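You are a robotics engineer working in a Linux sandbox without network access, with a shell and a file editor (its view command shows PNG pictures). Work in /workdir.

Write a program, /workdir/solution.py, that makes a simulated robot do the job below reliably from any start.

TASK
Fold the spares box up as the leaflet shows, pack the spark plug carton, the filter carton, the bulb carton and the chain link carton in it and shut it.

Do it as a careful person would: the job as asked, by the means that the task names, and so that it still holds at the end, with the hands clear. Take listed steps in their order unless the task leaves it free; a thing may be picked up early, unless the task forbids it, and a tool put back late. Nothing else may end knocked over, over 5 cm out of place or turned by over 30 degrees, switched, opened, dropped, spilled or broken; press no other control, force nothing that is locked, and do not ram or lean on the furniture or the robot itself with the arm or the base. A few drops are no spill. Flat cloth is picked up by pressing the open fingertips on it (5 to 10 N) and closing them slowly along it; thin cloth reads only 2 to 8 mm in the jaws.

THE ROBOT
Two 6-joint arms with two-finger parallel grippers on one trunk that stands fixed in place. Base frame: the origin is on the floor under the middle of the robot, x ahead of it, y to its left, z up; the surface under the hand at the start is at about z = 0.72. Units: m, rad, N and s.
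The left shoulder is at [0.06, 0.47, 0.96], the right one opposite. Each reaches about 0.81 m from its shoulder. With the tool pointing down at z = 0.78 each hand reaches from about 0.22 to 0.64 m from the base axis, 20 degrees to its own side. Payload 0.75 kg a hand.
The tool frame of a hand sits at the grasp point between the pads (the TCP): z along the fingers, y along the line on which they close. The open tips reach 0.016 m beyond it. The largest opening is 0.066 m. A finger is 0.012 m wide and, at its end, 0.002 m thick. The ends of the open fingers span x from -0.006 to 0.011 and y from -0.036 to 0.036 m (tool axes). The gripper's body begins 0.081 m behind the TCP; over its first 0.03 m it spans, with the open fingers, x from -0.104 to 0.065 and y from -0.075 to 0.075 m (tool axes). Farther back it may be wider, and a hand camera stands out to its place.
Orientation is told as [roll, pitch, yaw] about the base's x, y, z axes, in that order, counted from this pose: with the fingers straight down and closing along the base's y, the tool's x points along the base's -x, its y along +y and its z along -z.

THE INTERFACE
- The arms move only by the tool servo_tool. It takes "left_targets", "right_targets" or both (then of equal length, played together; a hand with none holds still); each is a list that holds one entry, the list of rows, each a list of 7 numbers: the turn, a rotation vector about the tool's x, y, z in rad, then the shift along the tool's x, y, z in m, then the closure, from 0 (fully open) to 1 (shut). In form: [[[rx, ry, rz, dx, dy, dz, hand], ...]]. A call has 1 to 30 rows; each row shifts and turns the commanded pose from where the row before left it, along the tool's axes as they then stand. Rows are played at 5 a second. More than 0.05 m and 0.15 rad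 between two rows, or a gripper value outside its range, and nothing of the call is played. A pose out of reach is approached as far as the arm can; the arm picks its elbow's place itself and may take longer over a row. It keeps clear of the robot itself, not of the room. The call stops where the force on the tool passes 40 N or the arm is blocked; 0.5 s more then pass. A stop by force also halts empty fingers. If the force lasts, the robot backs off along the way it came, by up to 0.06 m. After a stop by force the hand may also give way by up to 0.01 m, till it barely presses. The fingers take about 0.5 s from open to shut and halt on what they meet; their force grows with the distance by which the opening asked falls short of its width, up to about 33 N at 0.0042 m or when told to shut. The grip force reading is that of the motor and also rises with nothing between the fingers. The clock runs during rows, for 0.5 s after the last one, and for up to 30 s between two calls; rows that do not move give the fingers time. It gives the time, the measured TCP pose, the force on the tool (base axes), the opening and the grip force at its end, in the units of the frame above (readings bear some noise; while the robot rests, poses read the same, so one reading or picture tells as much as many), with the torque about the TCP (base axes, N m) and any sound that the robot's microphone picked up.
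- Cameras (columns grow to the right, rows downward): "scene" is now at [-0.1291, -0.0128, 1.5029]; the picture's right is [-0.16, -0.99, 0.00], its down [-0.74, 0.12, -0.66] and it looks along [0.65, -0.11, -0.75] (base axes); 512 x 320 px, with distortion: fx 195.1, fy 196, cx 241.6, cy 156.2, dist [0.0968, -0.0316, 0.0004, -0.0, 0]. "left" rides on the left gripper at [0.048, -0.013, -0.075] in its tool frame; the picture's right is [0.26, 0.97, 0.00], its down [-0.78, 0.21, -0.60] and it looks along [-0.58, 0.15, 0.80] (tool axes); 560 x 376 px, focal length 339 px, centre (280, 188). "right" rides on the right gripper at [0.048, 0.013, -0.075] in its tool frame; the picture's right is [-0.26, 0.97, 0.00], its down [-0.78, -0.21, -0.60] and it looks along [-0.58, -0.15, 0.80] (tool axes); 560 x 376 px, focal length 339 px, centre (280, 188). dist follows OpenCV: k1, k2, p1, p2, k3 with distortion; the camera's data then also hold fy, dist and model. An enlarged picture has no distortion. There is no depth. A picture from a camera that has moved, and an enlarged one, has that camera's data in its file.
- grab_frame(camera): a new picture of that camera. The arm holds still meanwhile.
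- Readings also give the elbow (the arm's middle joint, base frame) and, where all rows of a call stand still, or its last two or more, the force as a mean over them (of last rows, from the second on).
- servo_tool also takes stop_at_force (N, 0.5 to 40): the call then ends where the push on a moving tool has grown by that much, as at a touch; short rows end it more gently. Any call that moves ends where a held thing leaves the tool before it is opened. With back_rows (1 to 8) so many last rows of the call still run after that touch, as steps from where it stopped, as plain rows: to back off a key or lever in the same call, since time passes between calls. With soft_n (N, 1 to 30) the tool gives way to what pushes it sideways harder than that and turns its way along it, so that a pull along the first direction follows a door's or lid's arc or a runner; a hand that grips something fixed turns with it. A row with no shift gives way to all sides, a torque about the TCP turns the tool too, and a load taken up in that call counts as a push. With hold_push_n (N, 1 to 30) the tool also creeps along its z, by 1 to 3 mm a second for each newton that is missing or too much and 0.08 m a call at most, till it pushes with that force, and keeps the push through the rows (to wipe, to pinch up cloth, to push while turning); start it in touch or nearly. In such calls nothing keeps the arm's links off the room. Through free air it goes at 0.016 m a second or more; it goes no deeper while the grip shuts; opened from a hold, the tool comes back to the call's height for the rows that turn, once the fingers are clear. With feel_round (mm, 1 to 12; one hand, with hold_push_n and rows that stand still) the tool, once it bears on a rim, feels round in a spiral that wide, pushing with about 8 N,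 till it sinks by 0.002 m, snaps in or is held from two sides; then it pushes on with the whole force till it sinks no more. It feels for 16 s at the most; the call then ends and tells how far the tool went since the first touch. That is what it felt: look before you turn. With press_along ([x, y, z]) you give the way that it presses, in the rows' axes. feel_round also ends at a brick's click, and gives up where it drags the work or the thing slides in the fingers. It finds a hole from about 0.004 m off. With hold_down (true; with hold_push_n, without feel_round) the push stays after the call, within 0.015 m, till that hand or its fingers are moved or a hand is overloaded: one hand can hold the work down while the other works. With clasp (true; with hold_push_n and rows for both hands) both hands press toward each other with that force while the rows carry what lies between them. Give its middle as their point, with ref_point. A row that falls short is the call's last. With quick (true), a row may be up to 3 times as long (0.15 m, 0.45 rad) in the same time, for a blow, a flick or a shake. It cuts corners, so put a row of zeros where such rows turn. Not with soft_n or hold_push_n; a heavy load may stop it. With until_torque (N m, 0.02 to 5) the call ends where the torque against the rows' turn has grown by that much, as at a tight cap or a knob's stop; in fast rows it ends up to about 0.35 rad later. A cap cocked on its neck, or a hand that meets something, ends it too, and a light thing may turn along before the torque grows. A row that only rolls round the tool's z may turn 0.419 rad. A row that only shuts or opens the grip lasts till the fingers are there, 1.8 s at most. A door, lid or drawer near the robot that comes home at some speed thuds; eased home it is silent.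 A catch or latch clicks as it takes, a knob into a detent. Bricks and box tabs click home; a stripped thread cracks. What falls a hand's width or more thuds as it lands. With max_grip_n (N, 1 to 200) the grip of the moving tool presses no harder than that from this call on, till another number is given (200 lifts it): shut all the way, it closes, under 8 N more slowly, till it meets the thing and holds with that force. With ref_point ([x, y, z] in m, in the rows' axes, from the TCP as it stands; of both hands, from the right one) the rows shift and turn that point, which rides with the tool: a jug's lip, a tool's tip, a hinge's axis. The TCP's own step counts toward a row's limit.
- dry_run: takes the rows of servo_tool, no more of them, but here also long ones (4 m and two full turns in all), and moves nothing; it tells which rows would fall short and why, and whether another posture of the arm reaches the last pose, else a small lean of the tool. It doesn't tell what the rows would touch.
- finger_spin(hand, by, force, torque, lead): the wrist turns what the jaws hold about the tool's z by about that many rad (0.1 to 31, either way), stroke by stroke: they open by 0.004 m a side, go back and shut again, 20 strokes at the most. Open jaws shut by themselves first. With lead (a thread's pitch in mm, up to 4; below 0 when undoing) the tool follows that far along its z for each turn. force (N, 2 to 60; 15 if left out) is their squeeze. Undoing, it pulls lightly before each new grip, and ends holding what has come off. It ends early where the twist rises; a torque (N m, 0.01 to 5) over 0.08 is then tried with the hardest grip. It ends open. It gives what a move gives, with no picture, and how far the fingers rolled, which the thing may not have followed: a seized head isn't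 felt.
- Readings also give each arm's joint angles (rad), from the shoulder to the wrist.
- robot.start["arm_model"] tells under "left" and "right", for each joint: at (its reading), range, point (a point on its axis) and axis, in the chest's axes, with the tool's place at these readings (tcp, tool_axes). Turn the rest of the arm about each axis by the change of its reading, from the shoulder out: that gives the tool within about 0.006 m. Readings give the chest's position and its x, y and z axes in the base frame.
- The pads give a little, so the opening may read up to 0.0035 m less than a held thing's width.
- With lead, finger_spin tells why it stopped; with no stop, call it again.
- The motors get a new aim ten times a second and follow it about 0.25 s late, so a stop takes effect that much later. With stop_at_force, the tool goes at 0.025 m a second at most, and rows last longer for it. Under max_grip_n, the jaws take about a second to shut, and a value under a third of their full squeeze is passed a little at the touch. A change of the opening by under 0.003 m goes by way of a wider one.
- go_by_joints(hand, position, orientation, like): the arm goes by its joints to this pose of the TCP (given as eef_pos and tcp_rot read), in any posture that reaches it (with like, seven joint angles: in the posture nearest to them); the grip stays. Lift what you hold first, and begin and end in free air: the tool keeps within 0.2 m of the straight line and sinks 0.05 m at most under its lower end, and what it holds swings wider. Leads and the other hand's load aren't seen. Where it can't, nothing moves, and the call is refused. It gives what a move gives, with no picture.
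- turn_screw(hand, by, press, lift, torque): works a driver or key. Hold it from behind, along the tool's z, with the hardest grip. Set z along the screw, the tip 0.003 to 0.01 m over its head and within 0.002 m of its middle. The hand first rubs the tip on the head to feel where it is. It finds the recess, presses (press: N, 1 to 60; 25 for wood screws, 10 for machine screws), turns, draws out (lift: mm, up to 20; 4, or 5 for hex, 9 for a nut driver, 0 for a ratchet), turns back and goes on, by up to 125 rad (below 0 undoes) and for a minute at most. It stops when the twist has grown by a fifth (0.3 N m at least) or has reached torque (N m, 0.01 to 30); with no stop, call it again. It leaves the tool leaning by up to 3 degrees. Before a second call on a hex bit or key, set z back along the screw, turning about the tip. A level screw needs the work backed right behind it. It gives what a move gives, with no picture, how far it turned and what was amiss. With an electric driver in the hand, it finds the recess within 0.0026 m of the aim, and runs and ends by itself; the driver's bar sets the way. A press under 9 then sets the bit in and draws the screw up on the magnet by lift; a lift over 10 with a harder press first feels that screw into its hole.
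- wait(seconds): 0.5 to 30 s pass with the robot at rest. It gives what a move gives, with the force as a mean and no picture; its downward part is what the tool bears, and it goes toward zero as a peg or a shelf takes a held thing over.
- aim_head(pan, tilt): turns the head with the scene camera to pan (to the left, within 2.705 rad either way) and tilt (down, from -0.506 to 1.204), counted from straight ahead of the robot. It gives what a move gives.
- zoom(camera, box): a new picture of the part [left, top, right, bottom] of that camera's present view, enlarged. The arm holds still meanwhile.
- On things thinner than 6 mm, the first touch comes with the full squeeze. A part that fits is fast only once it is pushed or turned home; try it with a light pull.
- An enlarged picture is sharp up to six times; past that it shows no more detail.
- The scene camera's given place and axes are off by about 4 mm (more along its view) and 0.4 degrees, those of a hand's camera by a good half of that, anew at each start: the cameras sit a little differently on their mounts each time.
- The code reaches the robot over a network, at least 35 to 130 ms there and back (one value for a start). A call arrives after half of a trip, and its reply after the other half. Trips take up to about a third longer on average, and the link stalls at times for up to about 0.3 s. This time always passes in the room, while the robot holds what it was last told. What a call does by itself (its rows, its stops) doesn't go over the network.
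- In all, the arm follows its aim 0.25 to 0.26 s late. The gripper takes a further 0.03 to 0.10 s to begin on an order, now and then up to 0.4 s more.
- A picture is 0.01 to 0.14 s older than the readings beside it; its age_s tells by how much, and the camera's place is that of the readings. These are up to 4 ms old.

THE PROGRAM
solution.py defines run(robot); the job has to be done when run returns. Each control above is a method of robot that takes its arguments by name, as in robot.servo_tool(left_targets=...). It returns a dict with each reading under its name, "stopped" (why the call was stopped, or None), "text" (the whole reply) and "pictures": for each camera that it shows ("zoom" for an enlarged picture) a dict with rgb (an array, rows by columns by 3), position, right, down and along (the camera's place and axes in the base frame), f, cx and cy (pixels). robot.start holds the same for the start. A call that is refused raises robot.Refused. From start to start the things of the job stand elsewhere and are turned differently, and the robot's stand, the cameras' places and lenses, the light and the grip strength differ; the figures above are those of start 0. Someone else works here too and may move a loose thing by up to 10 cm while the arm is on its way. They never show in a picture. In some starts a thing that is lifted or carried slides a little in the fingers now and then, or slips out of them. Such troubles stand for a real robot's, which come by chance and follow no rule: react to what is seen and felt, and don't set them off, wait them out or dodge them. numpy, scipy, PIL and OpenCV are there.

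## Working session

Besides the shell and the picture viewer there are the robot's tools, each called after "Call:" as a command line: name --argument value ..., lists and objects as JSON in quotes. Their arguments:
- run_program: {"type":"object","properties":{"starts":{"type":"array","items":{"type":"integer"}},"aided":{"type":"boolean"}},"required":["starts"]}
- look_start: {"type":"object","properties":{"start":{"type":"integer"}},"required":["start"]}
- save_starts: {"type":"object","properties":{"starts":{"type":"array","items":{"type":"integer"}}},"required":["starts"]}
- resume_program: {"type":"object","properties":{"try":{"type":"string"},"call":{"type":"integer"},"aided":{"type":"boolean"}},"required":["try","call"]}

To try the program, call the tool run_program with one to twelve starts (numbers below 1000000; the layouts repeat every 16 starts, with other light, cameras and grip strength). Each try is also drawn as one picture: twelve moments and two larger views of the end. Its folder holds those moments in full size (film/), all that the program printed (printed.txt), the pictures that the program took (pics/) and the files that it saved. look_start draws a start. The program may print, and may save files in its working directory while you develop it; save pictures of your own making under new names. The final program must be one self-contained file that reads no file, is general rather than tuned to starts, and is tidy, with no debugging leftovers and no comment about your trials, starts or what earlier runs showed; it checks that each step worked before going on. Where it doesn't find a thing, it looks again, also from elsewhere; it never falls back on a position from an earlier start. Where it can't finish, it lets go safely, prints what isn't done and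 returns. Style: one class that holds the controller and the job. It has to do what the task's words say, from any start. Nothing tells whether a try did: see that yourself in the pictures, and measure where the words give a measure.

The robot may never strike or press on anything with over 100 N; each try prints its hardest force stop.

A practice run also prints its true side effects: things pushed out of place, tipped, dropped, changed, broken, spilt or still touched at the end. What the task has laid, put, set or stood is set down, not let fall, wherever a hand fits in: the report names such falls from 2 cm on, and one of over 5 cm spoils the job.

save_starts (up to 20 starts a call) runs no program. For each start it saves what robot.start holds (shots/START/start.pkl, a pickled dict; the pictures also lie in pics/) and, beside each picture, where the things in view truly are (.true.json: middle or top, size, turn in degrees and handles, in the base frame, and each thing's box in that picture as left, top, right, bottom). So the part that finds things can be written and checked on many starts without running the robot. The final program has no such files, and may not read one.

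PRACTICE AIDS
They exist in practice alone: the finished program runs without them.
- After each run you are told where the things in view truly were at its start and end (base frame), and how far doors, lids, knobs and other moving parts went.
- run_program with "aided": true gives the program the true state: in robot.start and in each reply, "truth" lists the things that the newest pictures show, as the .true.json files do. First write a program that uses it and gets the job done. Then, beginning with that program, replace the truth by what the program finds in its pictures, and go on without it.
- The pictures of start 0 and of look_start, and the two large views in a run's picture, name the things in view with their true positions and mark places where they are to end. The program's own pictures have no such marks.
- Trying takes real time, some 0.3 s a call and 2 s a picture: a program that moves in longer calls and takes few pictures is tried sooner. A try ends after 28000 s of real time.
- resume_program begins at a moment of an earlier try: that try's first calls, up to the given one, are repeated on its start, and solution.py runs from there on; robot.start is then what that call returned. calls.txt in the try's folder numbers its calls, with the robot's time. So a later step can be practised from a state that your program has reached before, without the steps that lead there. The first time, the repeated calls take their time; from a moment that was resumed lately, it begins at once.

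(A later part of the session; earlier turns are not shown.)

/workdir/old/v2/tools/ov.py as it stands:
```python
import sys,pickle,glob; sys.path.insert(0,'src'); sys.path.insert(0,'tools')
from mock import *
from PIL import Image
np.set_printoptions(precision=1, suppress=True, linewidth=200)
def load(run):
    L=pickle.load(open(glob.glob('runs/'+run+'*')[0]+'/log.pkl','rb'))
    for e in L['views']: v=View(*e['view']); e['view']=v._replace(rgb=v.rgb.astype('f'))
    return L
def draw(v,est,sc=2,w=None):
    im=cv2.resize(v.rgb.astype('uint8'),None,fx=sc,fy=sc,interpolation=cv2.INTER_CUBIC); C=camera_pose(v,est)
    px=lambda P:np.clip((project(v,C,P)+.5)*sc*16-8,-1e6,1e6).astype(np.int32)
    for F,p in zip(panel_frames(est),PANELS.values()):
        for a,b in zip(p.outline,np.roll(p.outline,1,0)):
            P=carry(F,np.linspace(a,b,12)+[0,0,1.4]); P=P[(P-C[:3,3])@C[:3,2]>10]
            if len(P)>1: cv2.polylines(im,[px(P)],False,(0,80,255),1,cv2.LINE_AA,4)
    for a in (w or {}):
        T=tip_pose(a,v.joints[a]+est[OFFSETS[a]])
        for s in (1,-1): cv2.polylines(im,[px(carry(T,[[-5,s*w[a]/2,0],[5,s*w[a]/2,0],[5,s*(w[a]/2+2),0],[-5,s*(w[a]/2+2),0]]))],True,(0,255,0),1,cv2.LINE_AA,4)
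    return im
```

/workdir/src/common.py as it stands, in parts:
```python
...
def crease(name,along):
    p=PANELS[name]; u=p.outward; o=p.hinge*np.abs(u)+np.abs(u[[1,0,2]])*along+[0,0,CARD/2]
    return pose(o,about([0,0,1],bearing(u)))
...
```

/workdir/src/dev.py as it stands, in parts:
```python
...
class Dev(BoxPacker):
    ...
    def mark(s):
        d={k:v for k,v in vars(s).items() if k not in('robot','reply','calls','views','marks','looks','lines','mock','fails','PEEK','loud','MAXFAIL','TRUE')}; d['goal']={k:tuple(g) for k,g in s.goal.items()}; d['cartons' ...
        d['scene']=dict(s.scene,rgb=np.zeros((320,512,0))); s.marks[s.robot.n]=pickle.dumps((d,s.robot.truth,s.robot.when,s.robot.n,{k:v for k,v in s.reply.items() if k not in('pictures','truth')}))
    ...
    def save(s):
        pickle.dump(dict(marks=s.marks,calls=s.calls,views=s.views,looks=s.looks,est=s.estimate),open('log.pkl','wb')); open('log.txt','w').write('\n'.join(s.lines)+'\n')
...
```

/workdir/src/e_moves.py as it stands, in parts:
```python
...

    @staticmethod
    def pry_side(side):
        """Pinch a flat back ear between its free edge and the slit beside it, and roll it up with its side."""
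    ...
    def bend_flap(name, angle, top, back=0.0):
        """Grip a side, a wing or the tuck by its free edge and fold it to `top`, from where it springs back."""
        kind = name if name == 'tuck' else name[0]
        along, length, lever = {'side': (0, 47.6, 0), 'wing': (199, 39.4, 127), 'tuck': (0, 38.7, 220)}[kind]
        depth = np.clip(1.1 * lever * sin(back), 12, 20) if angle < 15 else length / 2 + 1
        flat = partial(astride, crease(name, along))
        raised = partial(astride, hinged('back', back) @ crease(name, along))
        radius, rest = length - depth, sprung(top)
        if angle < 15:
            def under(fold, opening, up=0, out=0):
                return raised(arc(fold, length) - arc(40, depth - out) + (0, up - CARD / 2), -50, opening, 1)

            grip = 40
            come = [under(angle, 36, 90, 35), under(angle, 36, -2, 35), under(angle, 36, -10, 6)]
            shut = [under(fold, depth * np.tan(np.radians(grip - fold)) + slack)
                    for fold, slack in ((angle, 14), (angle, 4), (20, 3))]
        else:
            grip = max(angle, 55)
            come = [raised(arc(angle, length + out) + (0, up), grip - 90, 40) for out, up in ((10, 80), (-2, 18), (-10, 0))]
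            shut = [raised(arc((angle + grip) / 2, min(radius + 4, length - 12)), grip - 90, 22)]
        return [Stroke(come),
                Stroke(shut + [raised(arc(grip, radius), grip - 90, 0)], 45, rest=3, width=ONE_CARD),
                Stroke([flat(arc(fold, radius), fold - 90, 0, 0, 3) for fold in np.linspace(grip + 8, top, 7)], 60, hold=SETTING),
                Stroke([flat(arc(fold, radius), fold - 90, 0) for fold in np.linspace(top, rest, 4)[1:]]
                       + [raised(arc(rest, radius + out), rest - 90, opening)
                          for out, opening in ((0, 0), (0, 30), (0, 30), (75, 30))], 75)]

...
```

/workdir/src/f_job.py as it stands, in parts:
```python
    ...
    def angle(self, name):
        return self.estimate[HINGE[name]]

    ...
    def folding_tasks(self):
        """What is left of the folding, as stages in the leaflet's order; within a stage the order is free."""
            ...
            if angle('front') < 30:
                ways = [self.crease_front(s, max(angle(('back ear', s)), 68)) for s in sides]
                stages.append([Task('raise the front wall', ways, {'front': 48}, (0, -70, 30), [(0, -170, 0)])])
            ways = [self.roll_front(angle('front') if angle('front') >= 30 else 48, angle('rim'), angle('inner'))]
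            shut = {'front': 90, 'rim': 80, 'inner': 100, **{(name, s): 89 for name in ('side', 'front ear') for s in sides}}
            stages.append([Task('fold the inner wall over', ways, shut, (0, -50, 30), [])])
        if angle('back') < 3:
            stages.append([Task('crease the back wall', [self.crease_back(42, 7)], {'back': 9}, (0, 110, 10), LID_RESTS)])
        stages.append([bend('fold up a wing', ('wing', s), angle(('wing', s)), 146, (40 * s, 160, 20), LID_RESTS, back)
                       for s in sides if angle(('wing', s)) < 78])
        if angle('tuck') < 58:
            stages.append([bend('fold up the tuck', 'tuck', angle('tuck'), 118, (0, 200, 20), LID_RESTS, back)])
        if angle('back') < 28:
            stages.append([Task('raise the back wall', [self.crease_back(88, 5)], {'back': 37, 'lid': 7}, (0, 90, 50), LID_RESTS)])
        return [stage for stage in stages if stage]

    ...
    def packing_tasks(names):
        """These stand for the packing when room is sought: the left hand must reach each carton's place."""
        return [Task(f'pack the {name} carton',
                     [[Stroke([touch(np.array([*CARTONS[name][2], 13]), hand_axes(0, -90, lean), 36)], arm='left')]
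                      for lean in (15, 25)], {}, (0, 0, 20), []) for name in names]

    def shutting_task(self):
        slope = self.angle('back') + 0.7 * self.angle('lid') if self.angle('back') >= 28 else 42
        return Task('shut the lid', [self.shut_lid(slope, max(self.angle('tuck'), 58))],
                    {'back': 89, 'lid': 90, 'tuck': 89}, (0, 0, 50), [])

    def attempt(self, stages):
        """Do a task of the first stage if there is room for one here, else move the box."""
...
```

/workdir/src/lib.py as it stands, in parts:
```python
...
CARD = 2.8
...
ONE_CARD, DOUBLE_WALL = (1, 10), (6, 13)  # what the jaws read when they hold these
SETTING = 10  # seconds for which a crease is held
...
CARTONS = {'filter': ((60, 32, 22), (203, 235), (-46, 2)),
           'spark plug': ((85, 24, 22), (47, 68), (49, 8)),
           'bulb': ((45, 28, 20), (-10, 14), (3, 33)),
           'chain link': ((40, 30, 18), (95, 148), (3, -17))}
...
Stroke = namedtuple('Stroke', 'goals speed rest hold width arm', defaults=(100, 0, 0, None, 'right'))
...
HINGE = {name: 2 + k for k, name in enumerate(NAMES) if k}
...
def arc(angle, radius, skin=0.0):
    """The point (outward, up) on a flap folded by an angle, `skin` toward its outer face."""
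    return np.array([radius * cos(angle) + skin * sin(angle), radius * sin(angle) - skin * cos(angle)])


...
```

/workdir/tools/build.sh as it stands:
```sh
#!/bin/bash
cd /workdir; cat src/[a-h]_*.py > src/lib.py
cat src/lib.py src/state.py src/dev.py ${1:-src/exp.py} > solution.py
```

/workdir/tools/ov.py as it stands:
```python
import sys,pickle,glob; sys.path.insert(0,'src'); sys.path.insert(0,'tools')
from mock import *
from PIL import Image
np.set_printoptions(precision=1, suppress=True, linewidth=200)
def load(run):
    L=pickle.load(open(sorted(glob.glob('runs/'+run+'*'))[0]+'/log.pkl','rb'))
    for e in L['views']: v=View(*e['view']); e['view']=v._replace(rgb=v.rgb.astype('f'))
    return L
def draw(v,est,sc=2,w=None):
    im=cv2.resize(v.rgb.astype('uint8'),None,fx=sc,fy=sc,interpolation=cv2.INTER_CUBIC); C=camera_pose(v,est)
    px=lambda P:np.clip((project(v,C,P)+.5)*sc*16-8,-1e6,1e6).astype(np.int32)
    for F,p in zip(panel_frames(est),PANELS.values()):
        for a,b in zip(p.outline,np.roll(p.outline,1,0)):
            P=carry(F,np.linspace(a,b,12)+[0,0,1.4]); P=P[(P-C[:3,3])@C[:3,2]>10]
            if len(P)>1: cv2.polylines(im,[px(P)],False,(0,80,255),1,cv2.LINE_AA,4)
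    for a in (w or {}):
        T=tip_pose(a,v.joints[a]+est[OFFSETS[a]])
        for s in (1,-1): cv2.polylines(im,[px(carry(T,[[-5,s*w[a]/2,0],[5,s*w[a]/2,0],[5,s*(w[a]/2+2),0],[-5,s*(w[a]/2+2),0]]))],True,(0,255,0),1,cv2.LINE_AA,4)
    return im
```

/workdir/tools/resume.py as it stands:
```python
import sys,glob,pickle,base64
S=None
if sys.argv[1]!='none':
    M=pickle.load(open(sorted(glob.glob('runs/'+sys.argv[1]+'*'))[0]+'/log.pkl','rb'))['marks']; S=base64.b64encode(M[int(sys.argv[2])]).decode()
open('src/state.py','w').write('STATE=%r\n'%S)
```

View /workdir/tmp/m.png

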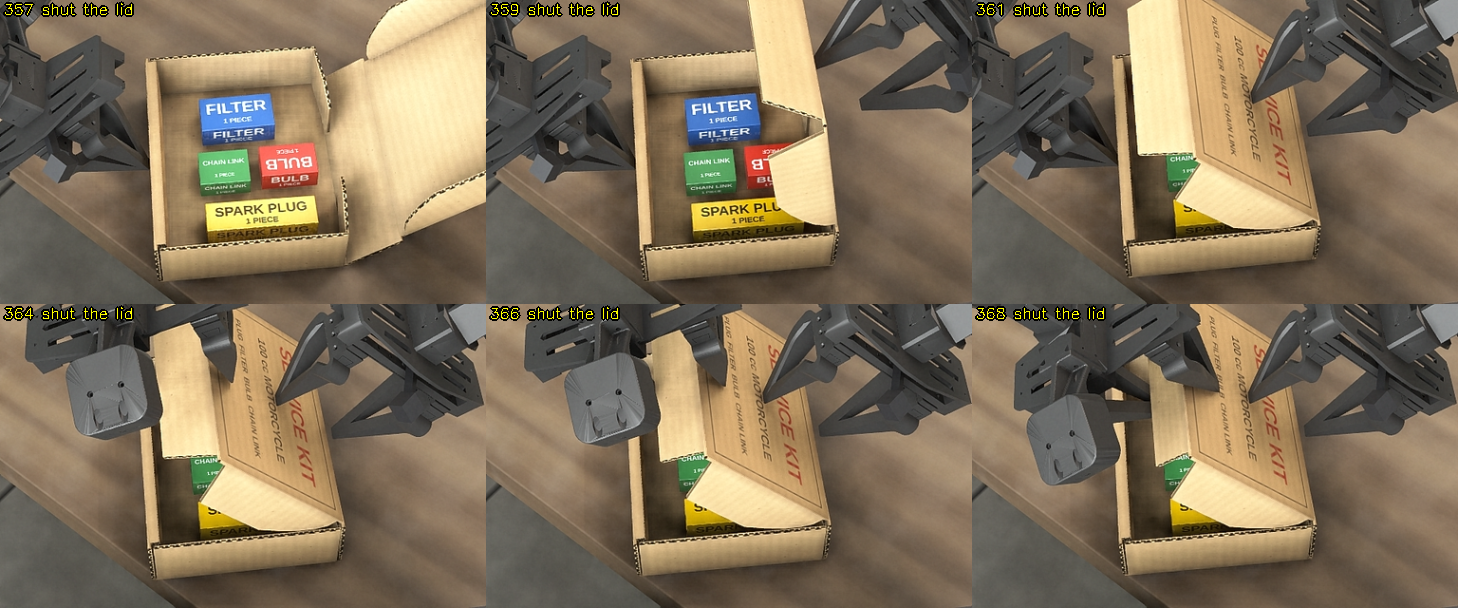

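```bash
cd /workdir; grep -n "^def T(\|^def A(" src/common.py; python - <<'E'
s=open('src/e_moves.py').read()
a=s.index("        along, length, lever = "); b=s.index("        flat = partial(astride, crease(name, along))")
s=s[:a]+"""        along, length, depth = {'side': (0, 47.6, 24), 'wing': (199, 39.4, 13), 'tuck': (0, 38.7, 18)}[kind]
"""+s[b:]
a=s.index("        return [Stroke(come),\n                Stroke(shut + "); b=s.index("    @staticmethod\n    def fold_ear")
s=s[:a]+"""        fold_over = [flat(arc(fold, radius), fold - 90, 0, 0, 3) for fold in np.linspace(grip + 8, min(top, 145), 7)]
        if top > 145:
            fold_over += [flat(arc(148, radius), 55, 0, 0, 7)] + [
                flat(arc(fold, radius, CARD / 2), lean, opening, 1, 9)
                for fold, lean, opening in ((148, 54, 10), (152, 45, 15), (157, 30, 19), (163, 15, 21), (top, -3, 21))]
            leave = [flat(arc(fold, radius + out, skin), 0, opening, 1) for fold, out, skin, opening in
                     ((150, 0, 2, 30), (135, 0, 7, 30), (115, 0, 15, 40), (90, 15, 15, 50), (90, 90, 15, 50))]
        else:
            leave = [flat(arc(fold, radius), fold - 90, 0) for fold in np.linspace(top, rest, 4)[1:]] + [
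                raised(arc(rest, radius + out), rest - 90, opening) for out, opening in ((0, 0), (0, 30), (0, 30), (75, 30))]
        return [Stroke(come), Stroke(shut + [raised(arc(grip, radius), grip - 90, 0)], 45, rest=3, width=ONE_CARD),
                Stroke(fold_over, 60, hold=SETTING), Stroke(leave, 75)]

"""+s[b:]
open('src/e_moves.py','w').write(s)
s=open('src/f_job.py').read()
s=s.replace("angle(('wing', s)), 146,","angle(('wing', s)), 169,").replace("angle(('wing', s)) < 78","angle(('wing', s)) < 88")
open('src/f_job.py','w').write(s)
E
cat > src/exp.py <<'E'
def experiment(x):
    x.MAXFAIL=2; x.PEEK=['fold up a wing']
    for _ in range(7):
        st=x.folding_tasks()
        if st: x.attempt(st+[x.packing_tasks(CARTONS),[x.shutting_task()]])
    if st: return
    x.PEEK=['shut the lid']; x.mark(); x.loud=True; x.attempt([[x.shutting_task()]])
E
python tools/resume.py 055 195; tools/build.sh; python tools/mock.py 4 | tail -3
```

```text
49:def A(F,a,r,lean,opening,up=0,press=0.): return C(F,r*cos(a),r*sin(a)+up,lean,opening,0,press)
63:def T(F,a,r,lean,w,press=0,du=0): return C(F,r*cos(a)+1.4*sin(a)+du,r*sin(a)-1.4*cos(a),lean,w,w/2,press)
[344 -68 184 ]
layout 4 t 201 cpu 7
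```

Call:
resume_program --try "055_start4" --call 195 --aided true

```text
start 4: the program ran to its end; ended at 775 s after 79 calls; force stops 0; side effects: none; picture: runs/058_start4/film.png
truly, at the start (base frame, m): spares box middle [0.362, -0.111, 0.721], turned 105.0 degrees; spark plug carton middle [0.506, 0.091, 0.731], turned -42.0 degrees; spares box inside top [0.36, -0.111, 0.723], turned 105.0 degrees; filter carton middle [0.537, 0.165, 0.731], turned 7.0 degrees; bulb carton middle [0.634, 0.23, 0.73], turned 145.0 degrees; chain link carton middle [0.716, 0.31, 0.729], turned 42.0 degrees; spares box back wall middle [0.269, -0.135, 0.721], turned to -0.0 degrees (shut 90.0, open 0.0); spares box right side middle [0.334, -0.004, 0.721], turned to 0.0 degrees (shut 90.0, open 0.0); spares box front wall middle [0.455, -0.087, 0.721], turned to -0.0 degrees (shut 90.0, open 0.0); spares box right back ear middle [0.242, -0.028, 0.721], turned to 0.0 degrees (shut 90.0, open 0.0); spares box left side middle [0.39, -0.218, 0.721], turned to -0.0 degrees (shut 90.0, open 0.0); spares box wall top middle [0.481, -0.08, 0.721], turned to -0.0 degrees (shut 90.0, open 0.0); spares box left back ear middle [0.298, -0.242, 0.721], turned to 0.0 degrees (shut 90.0, open 0.0); spares box right front ear middle [0.428, 0.021, 0.721], turned to -0.0 degrees (shut 90.0, open 0.0); spares box lid middle [0.182, -0.158, 0.721], turned to -0.0 degrees (shut 90.0, open 0.0); spares box inner wall middle [0.507, -0.073, 0.721], turned to -0.0 degrees (shut 90.0, open 0.0)
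truly, at the end (base frame, m): spares box middle [0.37, -0.045, 0.721], turned -178.0 degrees; spark plug carton middle [0.506, 0.091, 0.731], turned -42.0 degrees; filter carton middle [0.537, 0.165, 0.731], turned 7.0 degrees; bulb carton middle [0.634, 0.23, 0.73], turned 145.0 degrees; chain link carton middle [0.716, 0.31, 0.729], turned 42.0 degrees; spares box wall top middle [0.368, 0.024, 0.77], turned to 80.3 degrees (shut 90.0, open 0.0); spares box lid middle [0.371, -0.052, 0.767], turned to 94.2 degrees (shut 90.0, open 0.0); spares box lid flap middle [0.368, 0.016, 0.746], turned to 85.5 degrees (shut 90.0, open 0.0); spares box inner wall middle [0.368, 0.02, 0.747], turned to 98.8 degrees (shut 90.0, open 0.0); spares box front wall middle [0.368, 0.027, 0.746], turned to 89.5 degrees (shut 90.0, open 0.0); spares box left lid wing middle [0.449, -0.047, 0.75], turned to 100.2 degrees (shut 90.0, open 0.0); spares box right lid wing middle [0.29, -0.052, 0.749], turned to 93.0 degrees (shut 90.0, open 0.0); spares box right side middle [0.284, -0.047, 0.746], turned to 89.6 degrees (shut 90.0, open 0.0); spares box left side middle [0.457, -0.042, 0.746], turned to 89.6 degrees (shut 90.0, open 0.0); spares box back wall middle [0.373, -0.117, 0.746], turned to 87.5 degrees (shut 90.0, open 0.0); box leaflet middle [0.788, 0.133, 0.853], turned -131.0 degrees
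truly, parts that move: spares box back wall turns from 90 (shut) to 0 (open) degrees: -0 at the start, -0 to 90.5 on the way, 87.5 at the end; spares box right side turns from 90 (shut) to 0 (open) degrees: 0 at the start, 0 to 89.6 on the way, 89.6 at the end; spares box front wall turns from 90 (shut) to 0 (open) degrees: -0 at the start, -0 to 90.5 on the way, 89.5 at the end; spares box right back ear turns from 90 (shut) to 0 (open) degrees: 0 at the start, 0 to 90.1 on the way, 90.1 at the end; spares box left side turns from 90 (shut) to 0 (open) degrees: -0 at the start, -0 to 89.6 on the way, 89.6 at the end; spares box wall top turns from 90 (shut) to 0 (open) degrees: -0 at the start, -0 to 80.8 on the way, 80.3 at the end; spares box left back ear turns from 90 (shut) to 0 (open) degrees: 0 at the start, 0 to 90.5 on the way, 90.5 at the end; spares box right front ear turns from 90 (shut) to 0 (open) degrees: -0 at the start, -0 to 90 on the way, 89.6 at the end
```

```bash
cd /workdir; cat runs/058*/log.txt | grep -v "peek \[.*\] $" | cut -c1-200 | head -60
```

```text
200 t567    peek [-3.8 -2.4] w+12
203 t576    peek [-3.1  0.7] w+163
205 t588    peek [ 0.1 -3.6] w+98
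208 t592 fold up a wing [6.8] [ 540.4 -178.2  125.3] moved [3. 2. 4.] w+98
213 t601    peek [ 2.7 -3.1] w-11
216 t610    peek [-1.6  1.2] w+93 w-167
218 t622    peek [-3.9 -2.1] w+93 w-101
221 t625 fold up a wing [6.8] [ 544.4 -180.2  122.3] moved [ 4. -2. -3.] w+93 w-101
229 t647 move [2.2] [363.4 -47.2 184.3] moved [ 1.4  2.8 -1. ] 
237 t680 fold up the tuck [6.5] [368.4 -48.2 183.3] moved [ 5. -1. -1.] tuc69
247 t718 raise the back wall [8.6] [369.4 -51.2 182.3] moved [ 1. -3. -1.] bac36
248 t721     l err [ 1.7 -1.6  0.1] rot [-0.1  0.  -0.3] F [ 2.9 -4.2  2.4] w 0.0 g 16
250 t730     r err [0.1 1.5 1.7] rot [ 0.2 -0.2 -0.1] F [-1.1  0.1  2.3] w 65.9 g 0
251 t732     l err [-0.2 -1.  -1.4] rot [-0.1 -0.1  0. ] F [ 4.4 -5.6  2.5] w 0.0 g 16
253 t734     r err [2.6 2.7 1.6] rot [ 0.2 -0.2  0.2] F [3.6 0.5 3.6] w 65.9 g 0
255 t737     r err [0.1 3.8 1.2] rot [ 0.1  0.1 -0.3] F [4.5 3.3 2.4] w 65.9 g 0
256 t737    peek [-1.1 -3. ] bac90 lid7 be-90
257 t739     r err [-2.1  0.2  5.2] rot [-0.7 -0.2 -0.4] F [5.  3.8 4.4] w 65.9 g 0
258 t739    peek [-1.1 -2. ] bac90 lid51 be+90 be-90
260 t750     l err [ 1.   1.  -3.4] rot [-0.3 -0.1 -0.2] F [-5.4 10.2 -1.7] w 54.4 g 0
261 t750    peek [-1.1 -2. ] bac90 lid52 be+90 be-90
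262 t752     l err [-3.1 -0.2  1.8] rot [0.2 0.3 0.1] F [ 5.2 -8.   1.3] w 31.3 g 3
263 t752    peek [-3.   1.1] bac90 lid58 tuc110 be+90 be-90
264 t754     l err [-1.  -2.6 -1.7] rot [-0.3  0.2  0.4] F [-2.   0.8  1.3] w 36.4 g 1
265 t754    peek [-2.9  2.1] bac90 lid79 tuc100 be+90 be-90
266 t756     l err [ 0.4 -0.8 -1.1] rot [-0.2  0.1  0.1] F [-0.2  1.9  4.3] w 59.8 g 1
267 t756    peek [-0.3 -7. ] bac89 lid92 tuc87 be+90 be-90
268 t768     r err [0.4 1.9 2.1] rot [-0.1 -0.2 -0.2] F [ 0.6 -0.5 -3.5] w 65.9 g 0
269 t768    peek [ 0.7 -8. ] lid94 tuc86
270 t770     l err [-0.4 -0.9 -2.5] rot [-0.3  0.   0.4] F [-0.4 -0.3 -4.1] w 59.8 g 0
271 t770    peek [ 1.6 -9.1] bac88 lid94 tuc86
272 t775     r err [-0.   2.9  2.5] rot [ 0.  -0.  -0.2] F [ 9.6  6.9 -3.3] w 65.9 g 0
274 t775 shut the lid [] [367.4 -42.2 182.3] moved [-2.  9.  0.] bac88 lid94 tuc86
```

```bash
cd /workdir; cat > tools/looks.py <<'E'
import sys; sys.path.insert(0,'tools')
from ov import *
def looks(runs):
    out=[]
    for r in runs:
        L=load(r); last=None
        for k in L['looks']:
            if r=='056' and k['n']>245: continue
            k['run']=r; k['V']=[L['views'][i]['view'] for i in k['views']]; t=k['prior'].copy(); t[:17]=np.where(np.isnan(k['true']),t[:17],k['true']); k['T']=t
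            k['before']=last if last is not None else np.r_[t[:3],np.where([n in k['hinges'] for n in HINGE],0,t[3:17]),t[17:]]; last=t; out.append(k)
    return out
def sheet(ims,cols,w=512,h=336):
    ims=[cv2.resize(i,(w,h),interpolation=cv2.INTER_AREA) for i in ims]; ims+=[0*ims[0]]*(-len(ims)%cols)
    Image.fromarray(np.vstack([np.hstack(ims[i:i+cols]) for i in range(0,len(ims),cols)])).save('tmp/m.png')
if __name__=='__main__':
    ims=[]
    for a in sys.argv[1:]:
        r,n=a.split(':'); k=[k for k in looks([r]) if k['n']==int(n)][0]; ims+=[draw(v,k['T'],2) for v in k['V']]
    sheet(ims,4,448,294)
E
python tools/looks.py 051_start15:53 051_start15:134 051_start4:152 055:185 058:221 058:274
```

```text
(no output)
```

View /workdir/tmp/m.png

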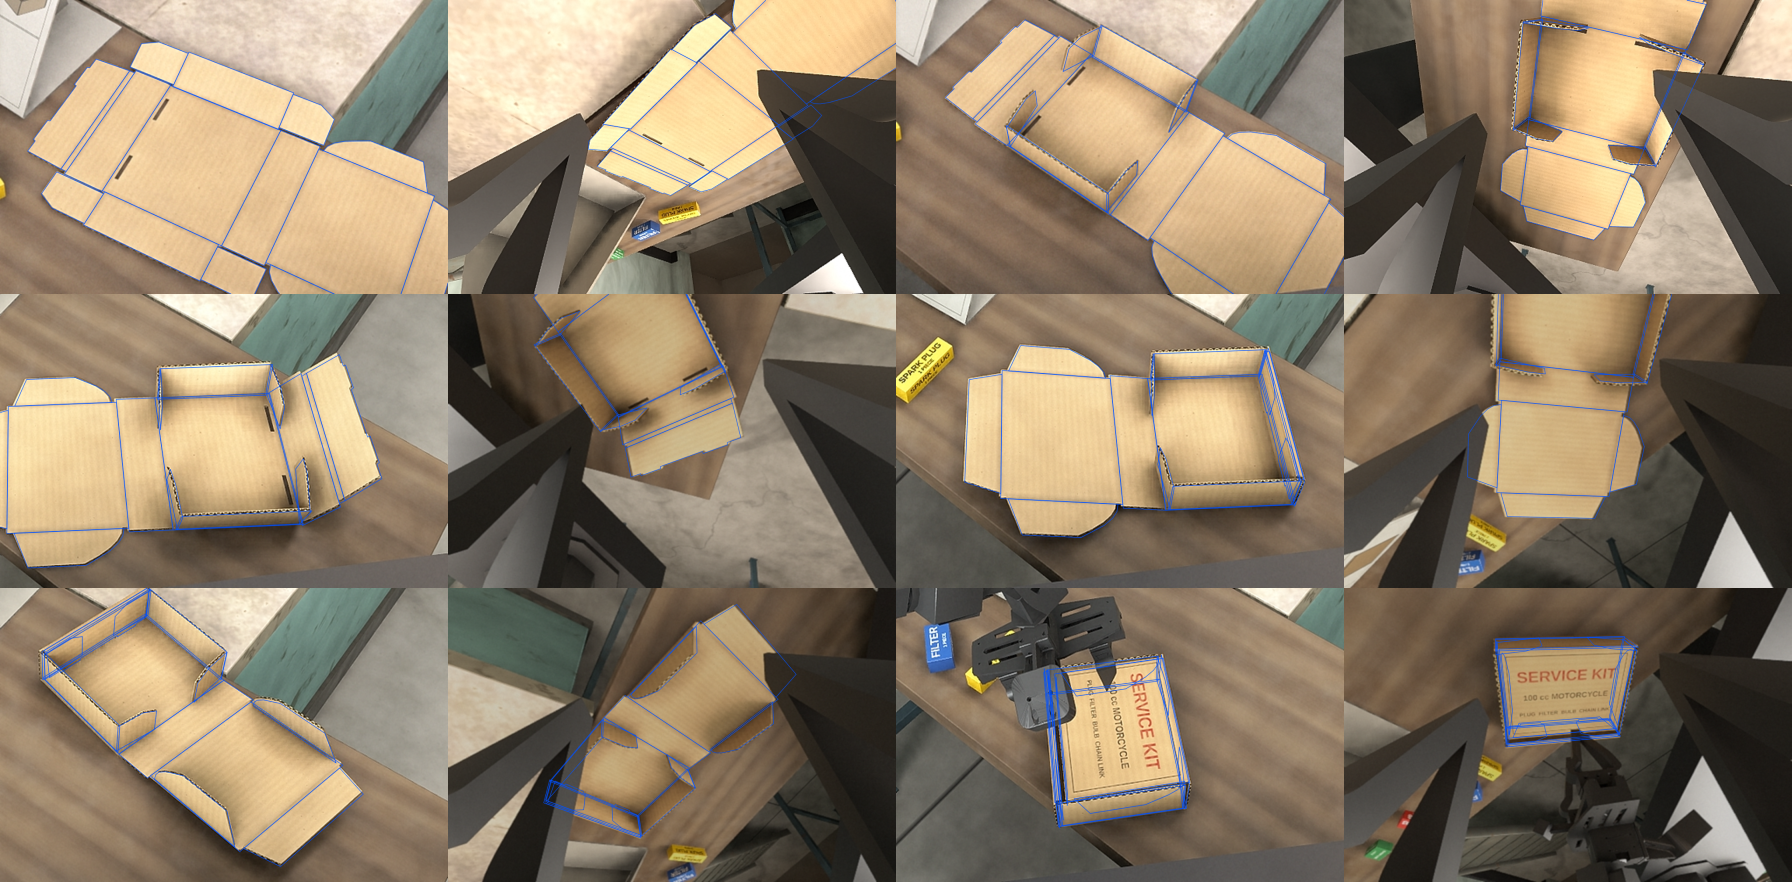

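```bash
cd /workdir && wc -l src/*.py tools/*
```

```text
   399 src/a_geom.py
   151 src/b_motion.py
   223 src/c_vision.py
   256 src/common.py
   119 src/d_plan.py
    94 src/dev.py
   145 src/e_moves.py
     7 src/exp.py
   165 src/f_job.py
   107 src/g_pack.py
    62 src/kin.py
  1309 src/lib.py
     1 src/state.py
     1 tools/all.sh
     3 tools/build.sh
    81 tools/cal1.py
    34 tools/cal2.py
    11 tools/calls.py
    22 tools/colours.py
     4 tools/end.py
    14 tools/geom.py
    26 tools/ident.py
    14 tools/keep.py
    25 tools/keepfit.py
     4 tools/last.sh
    19 tools/looks.py
    19 tools/maps.py
    52 tools/mock.py
    15 tools/mont.py
    16 tools/ortho.py
    19 tools/ov.py
    29 tools/rect.py
    22 tools/rectg.py
     5 tools/resume.py
    10 tools/rooms.py
    14 tools/show.py
    12 tools/starts.py
     9 tools/sv.py
    19 tools/t_cart.py
    13 tools/t_find.py
    20 tools/t_survey.py
     7 tools/top.py
    23 tools/where.py
  3600 total
```

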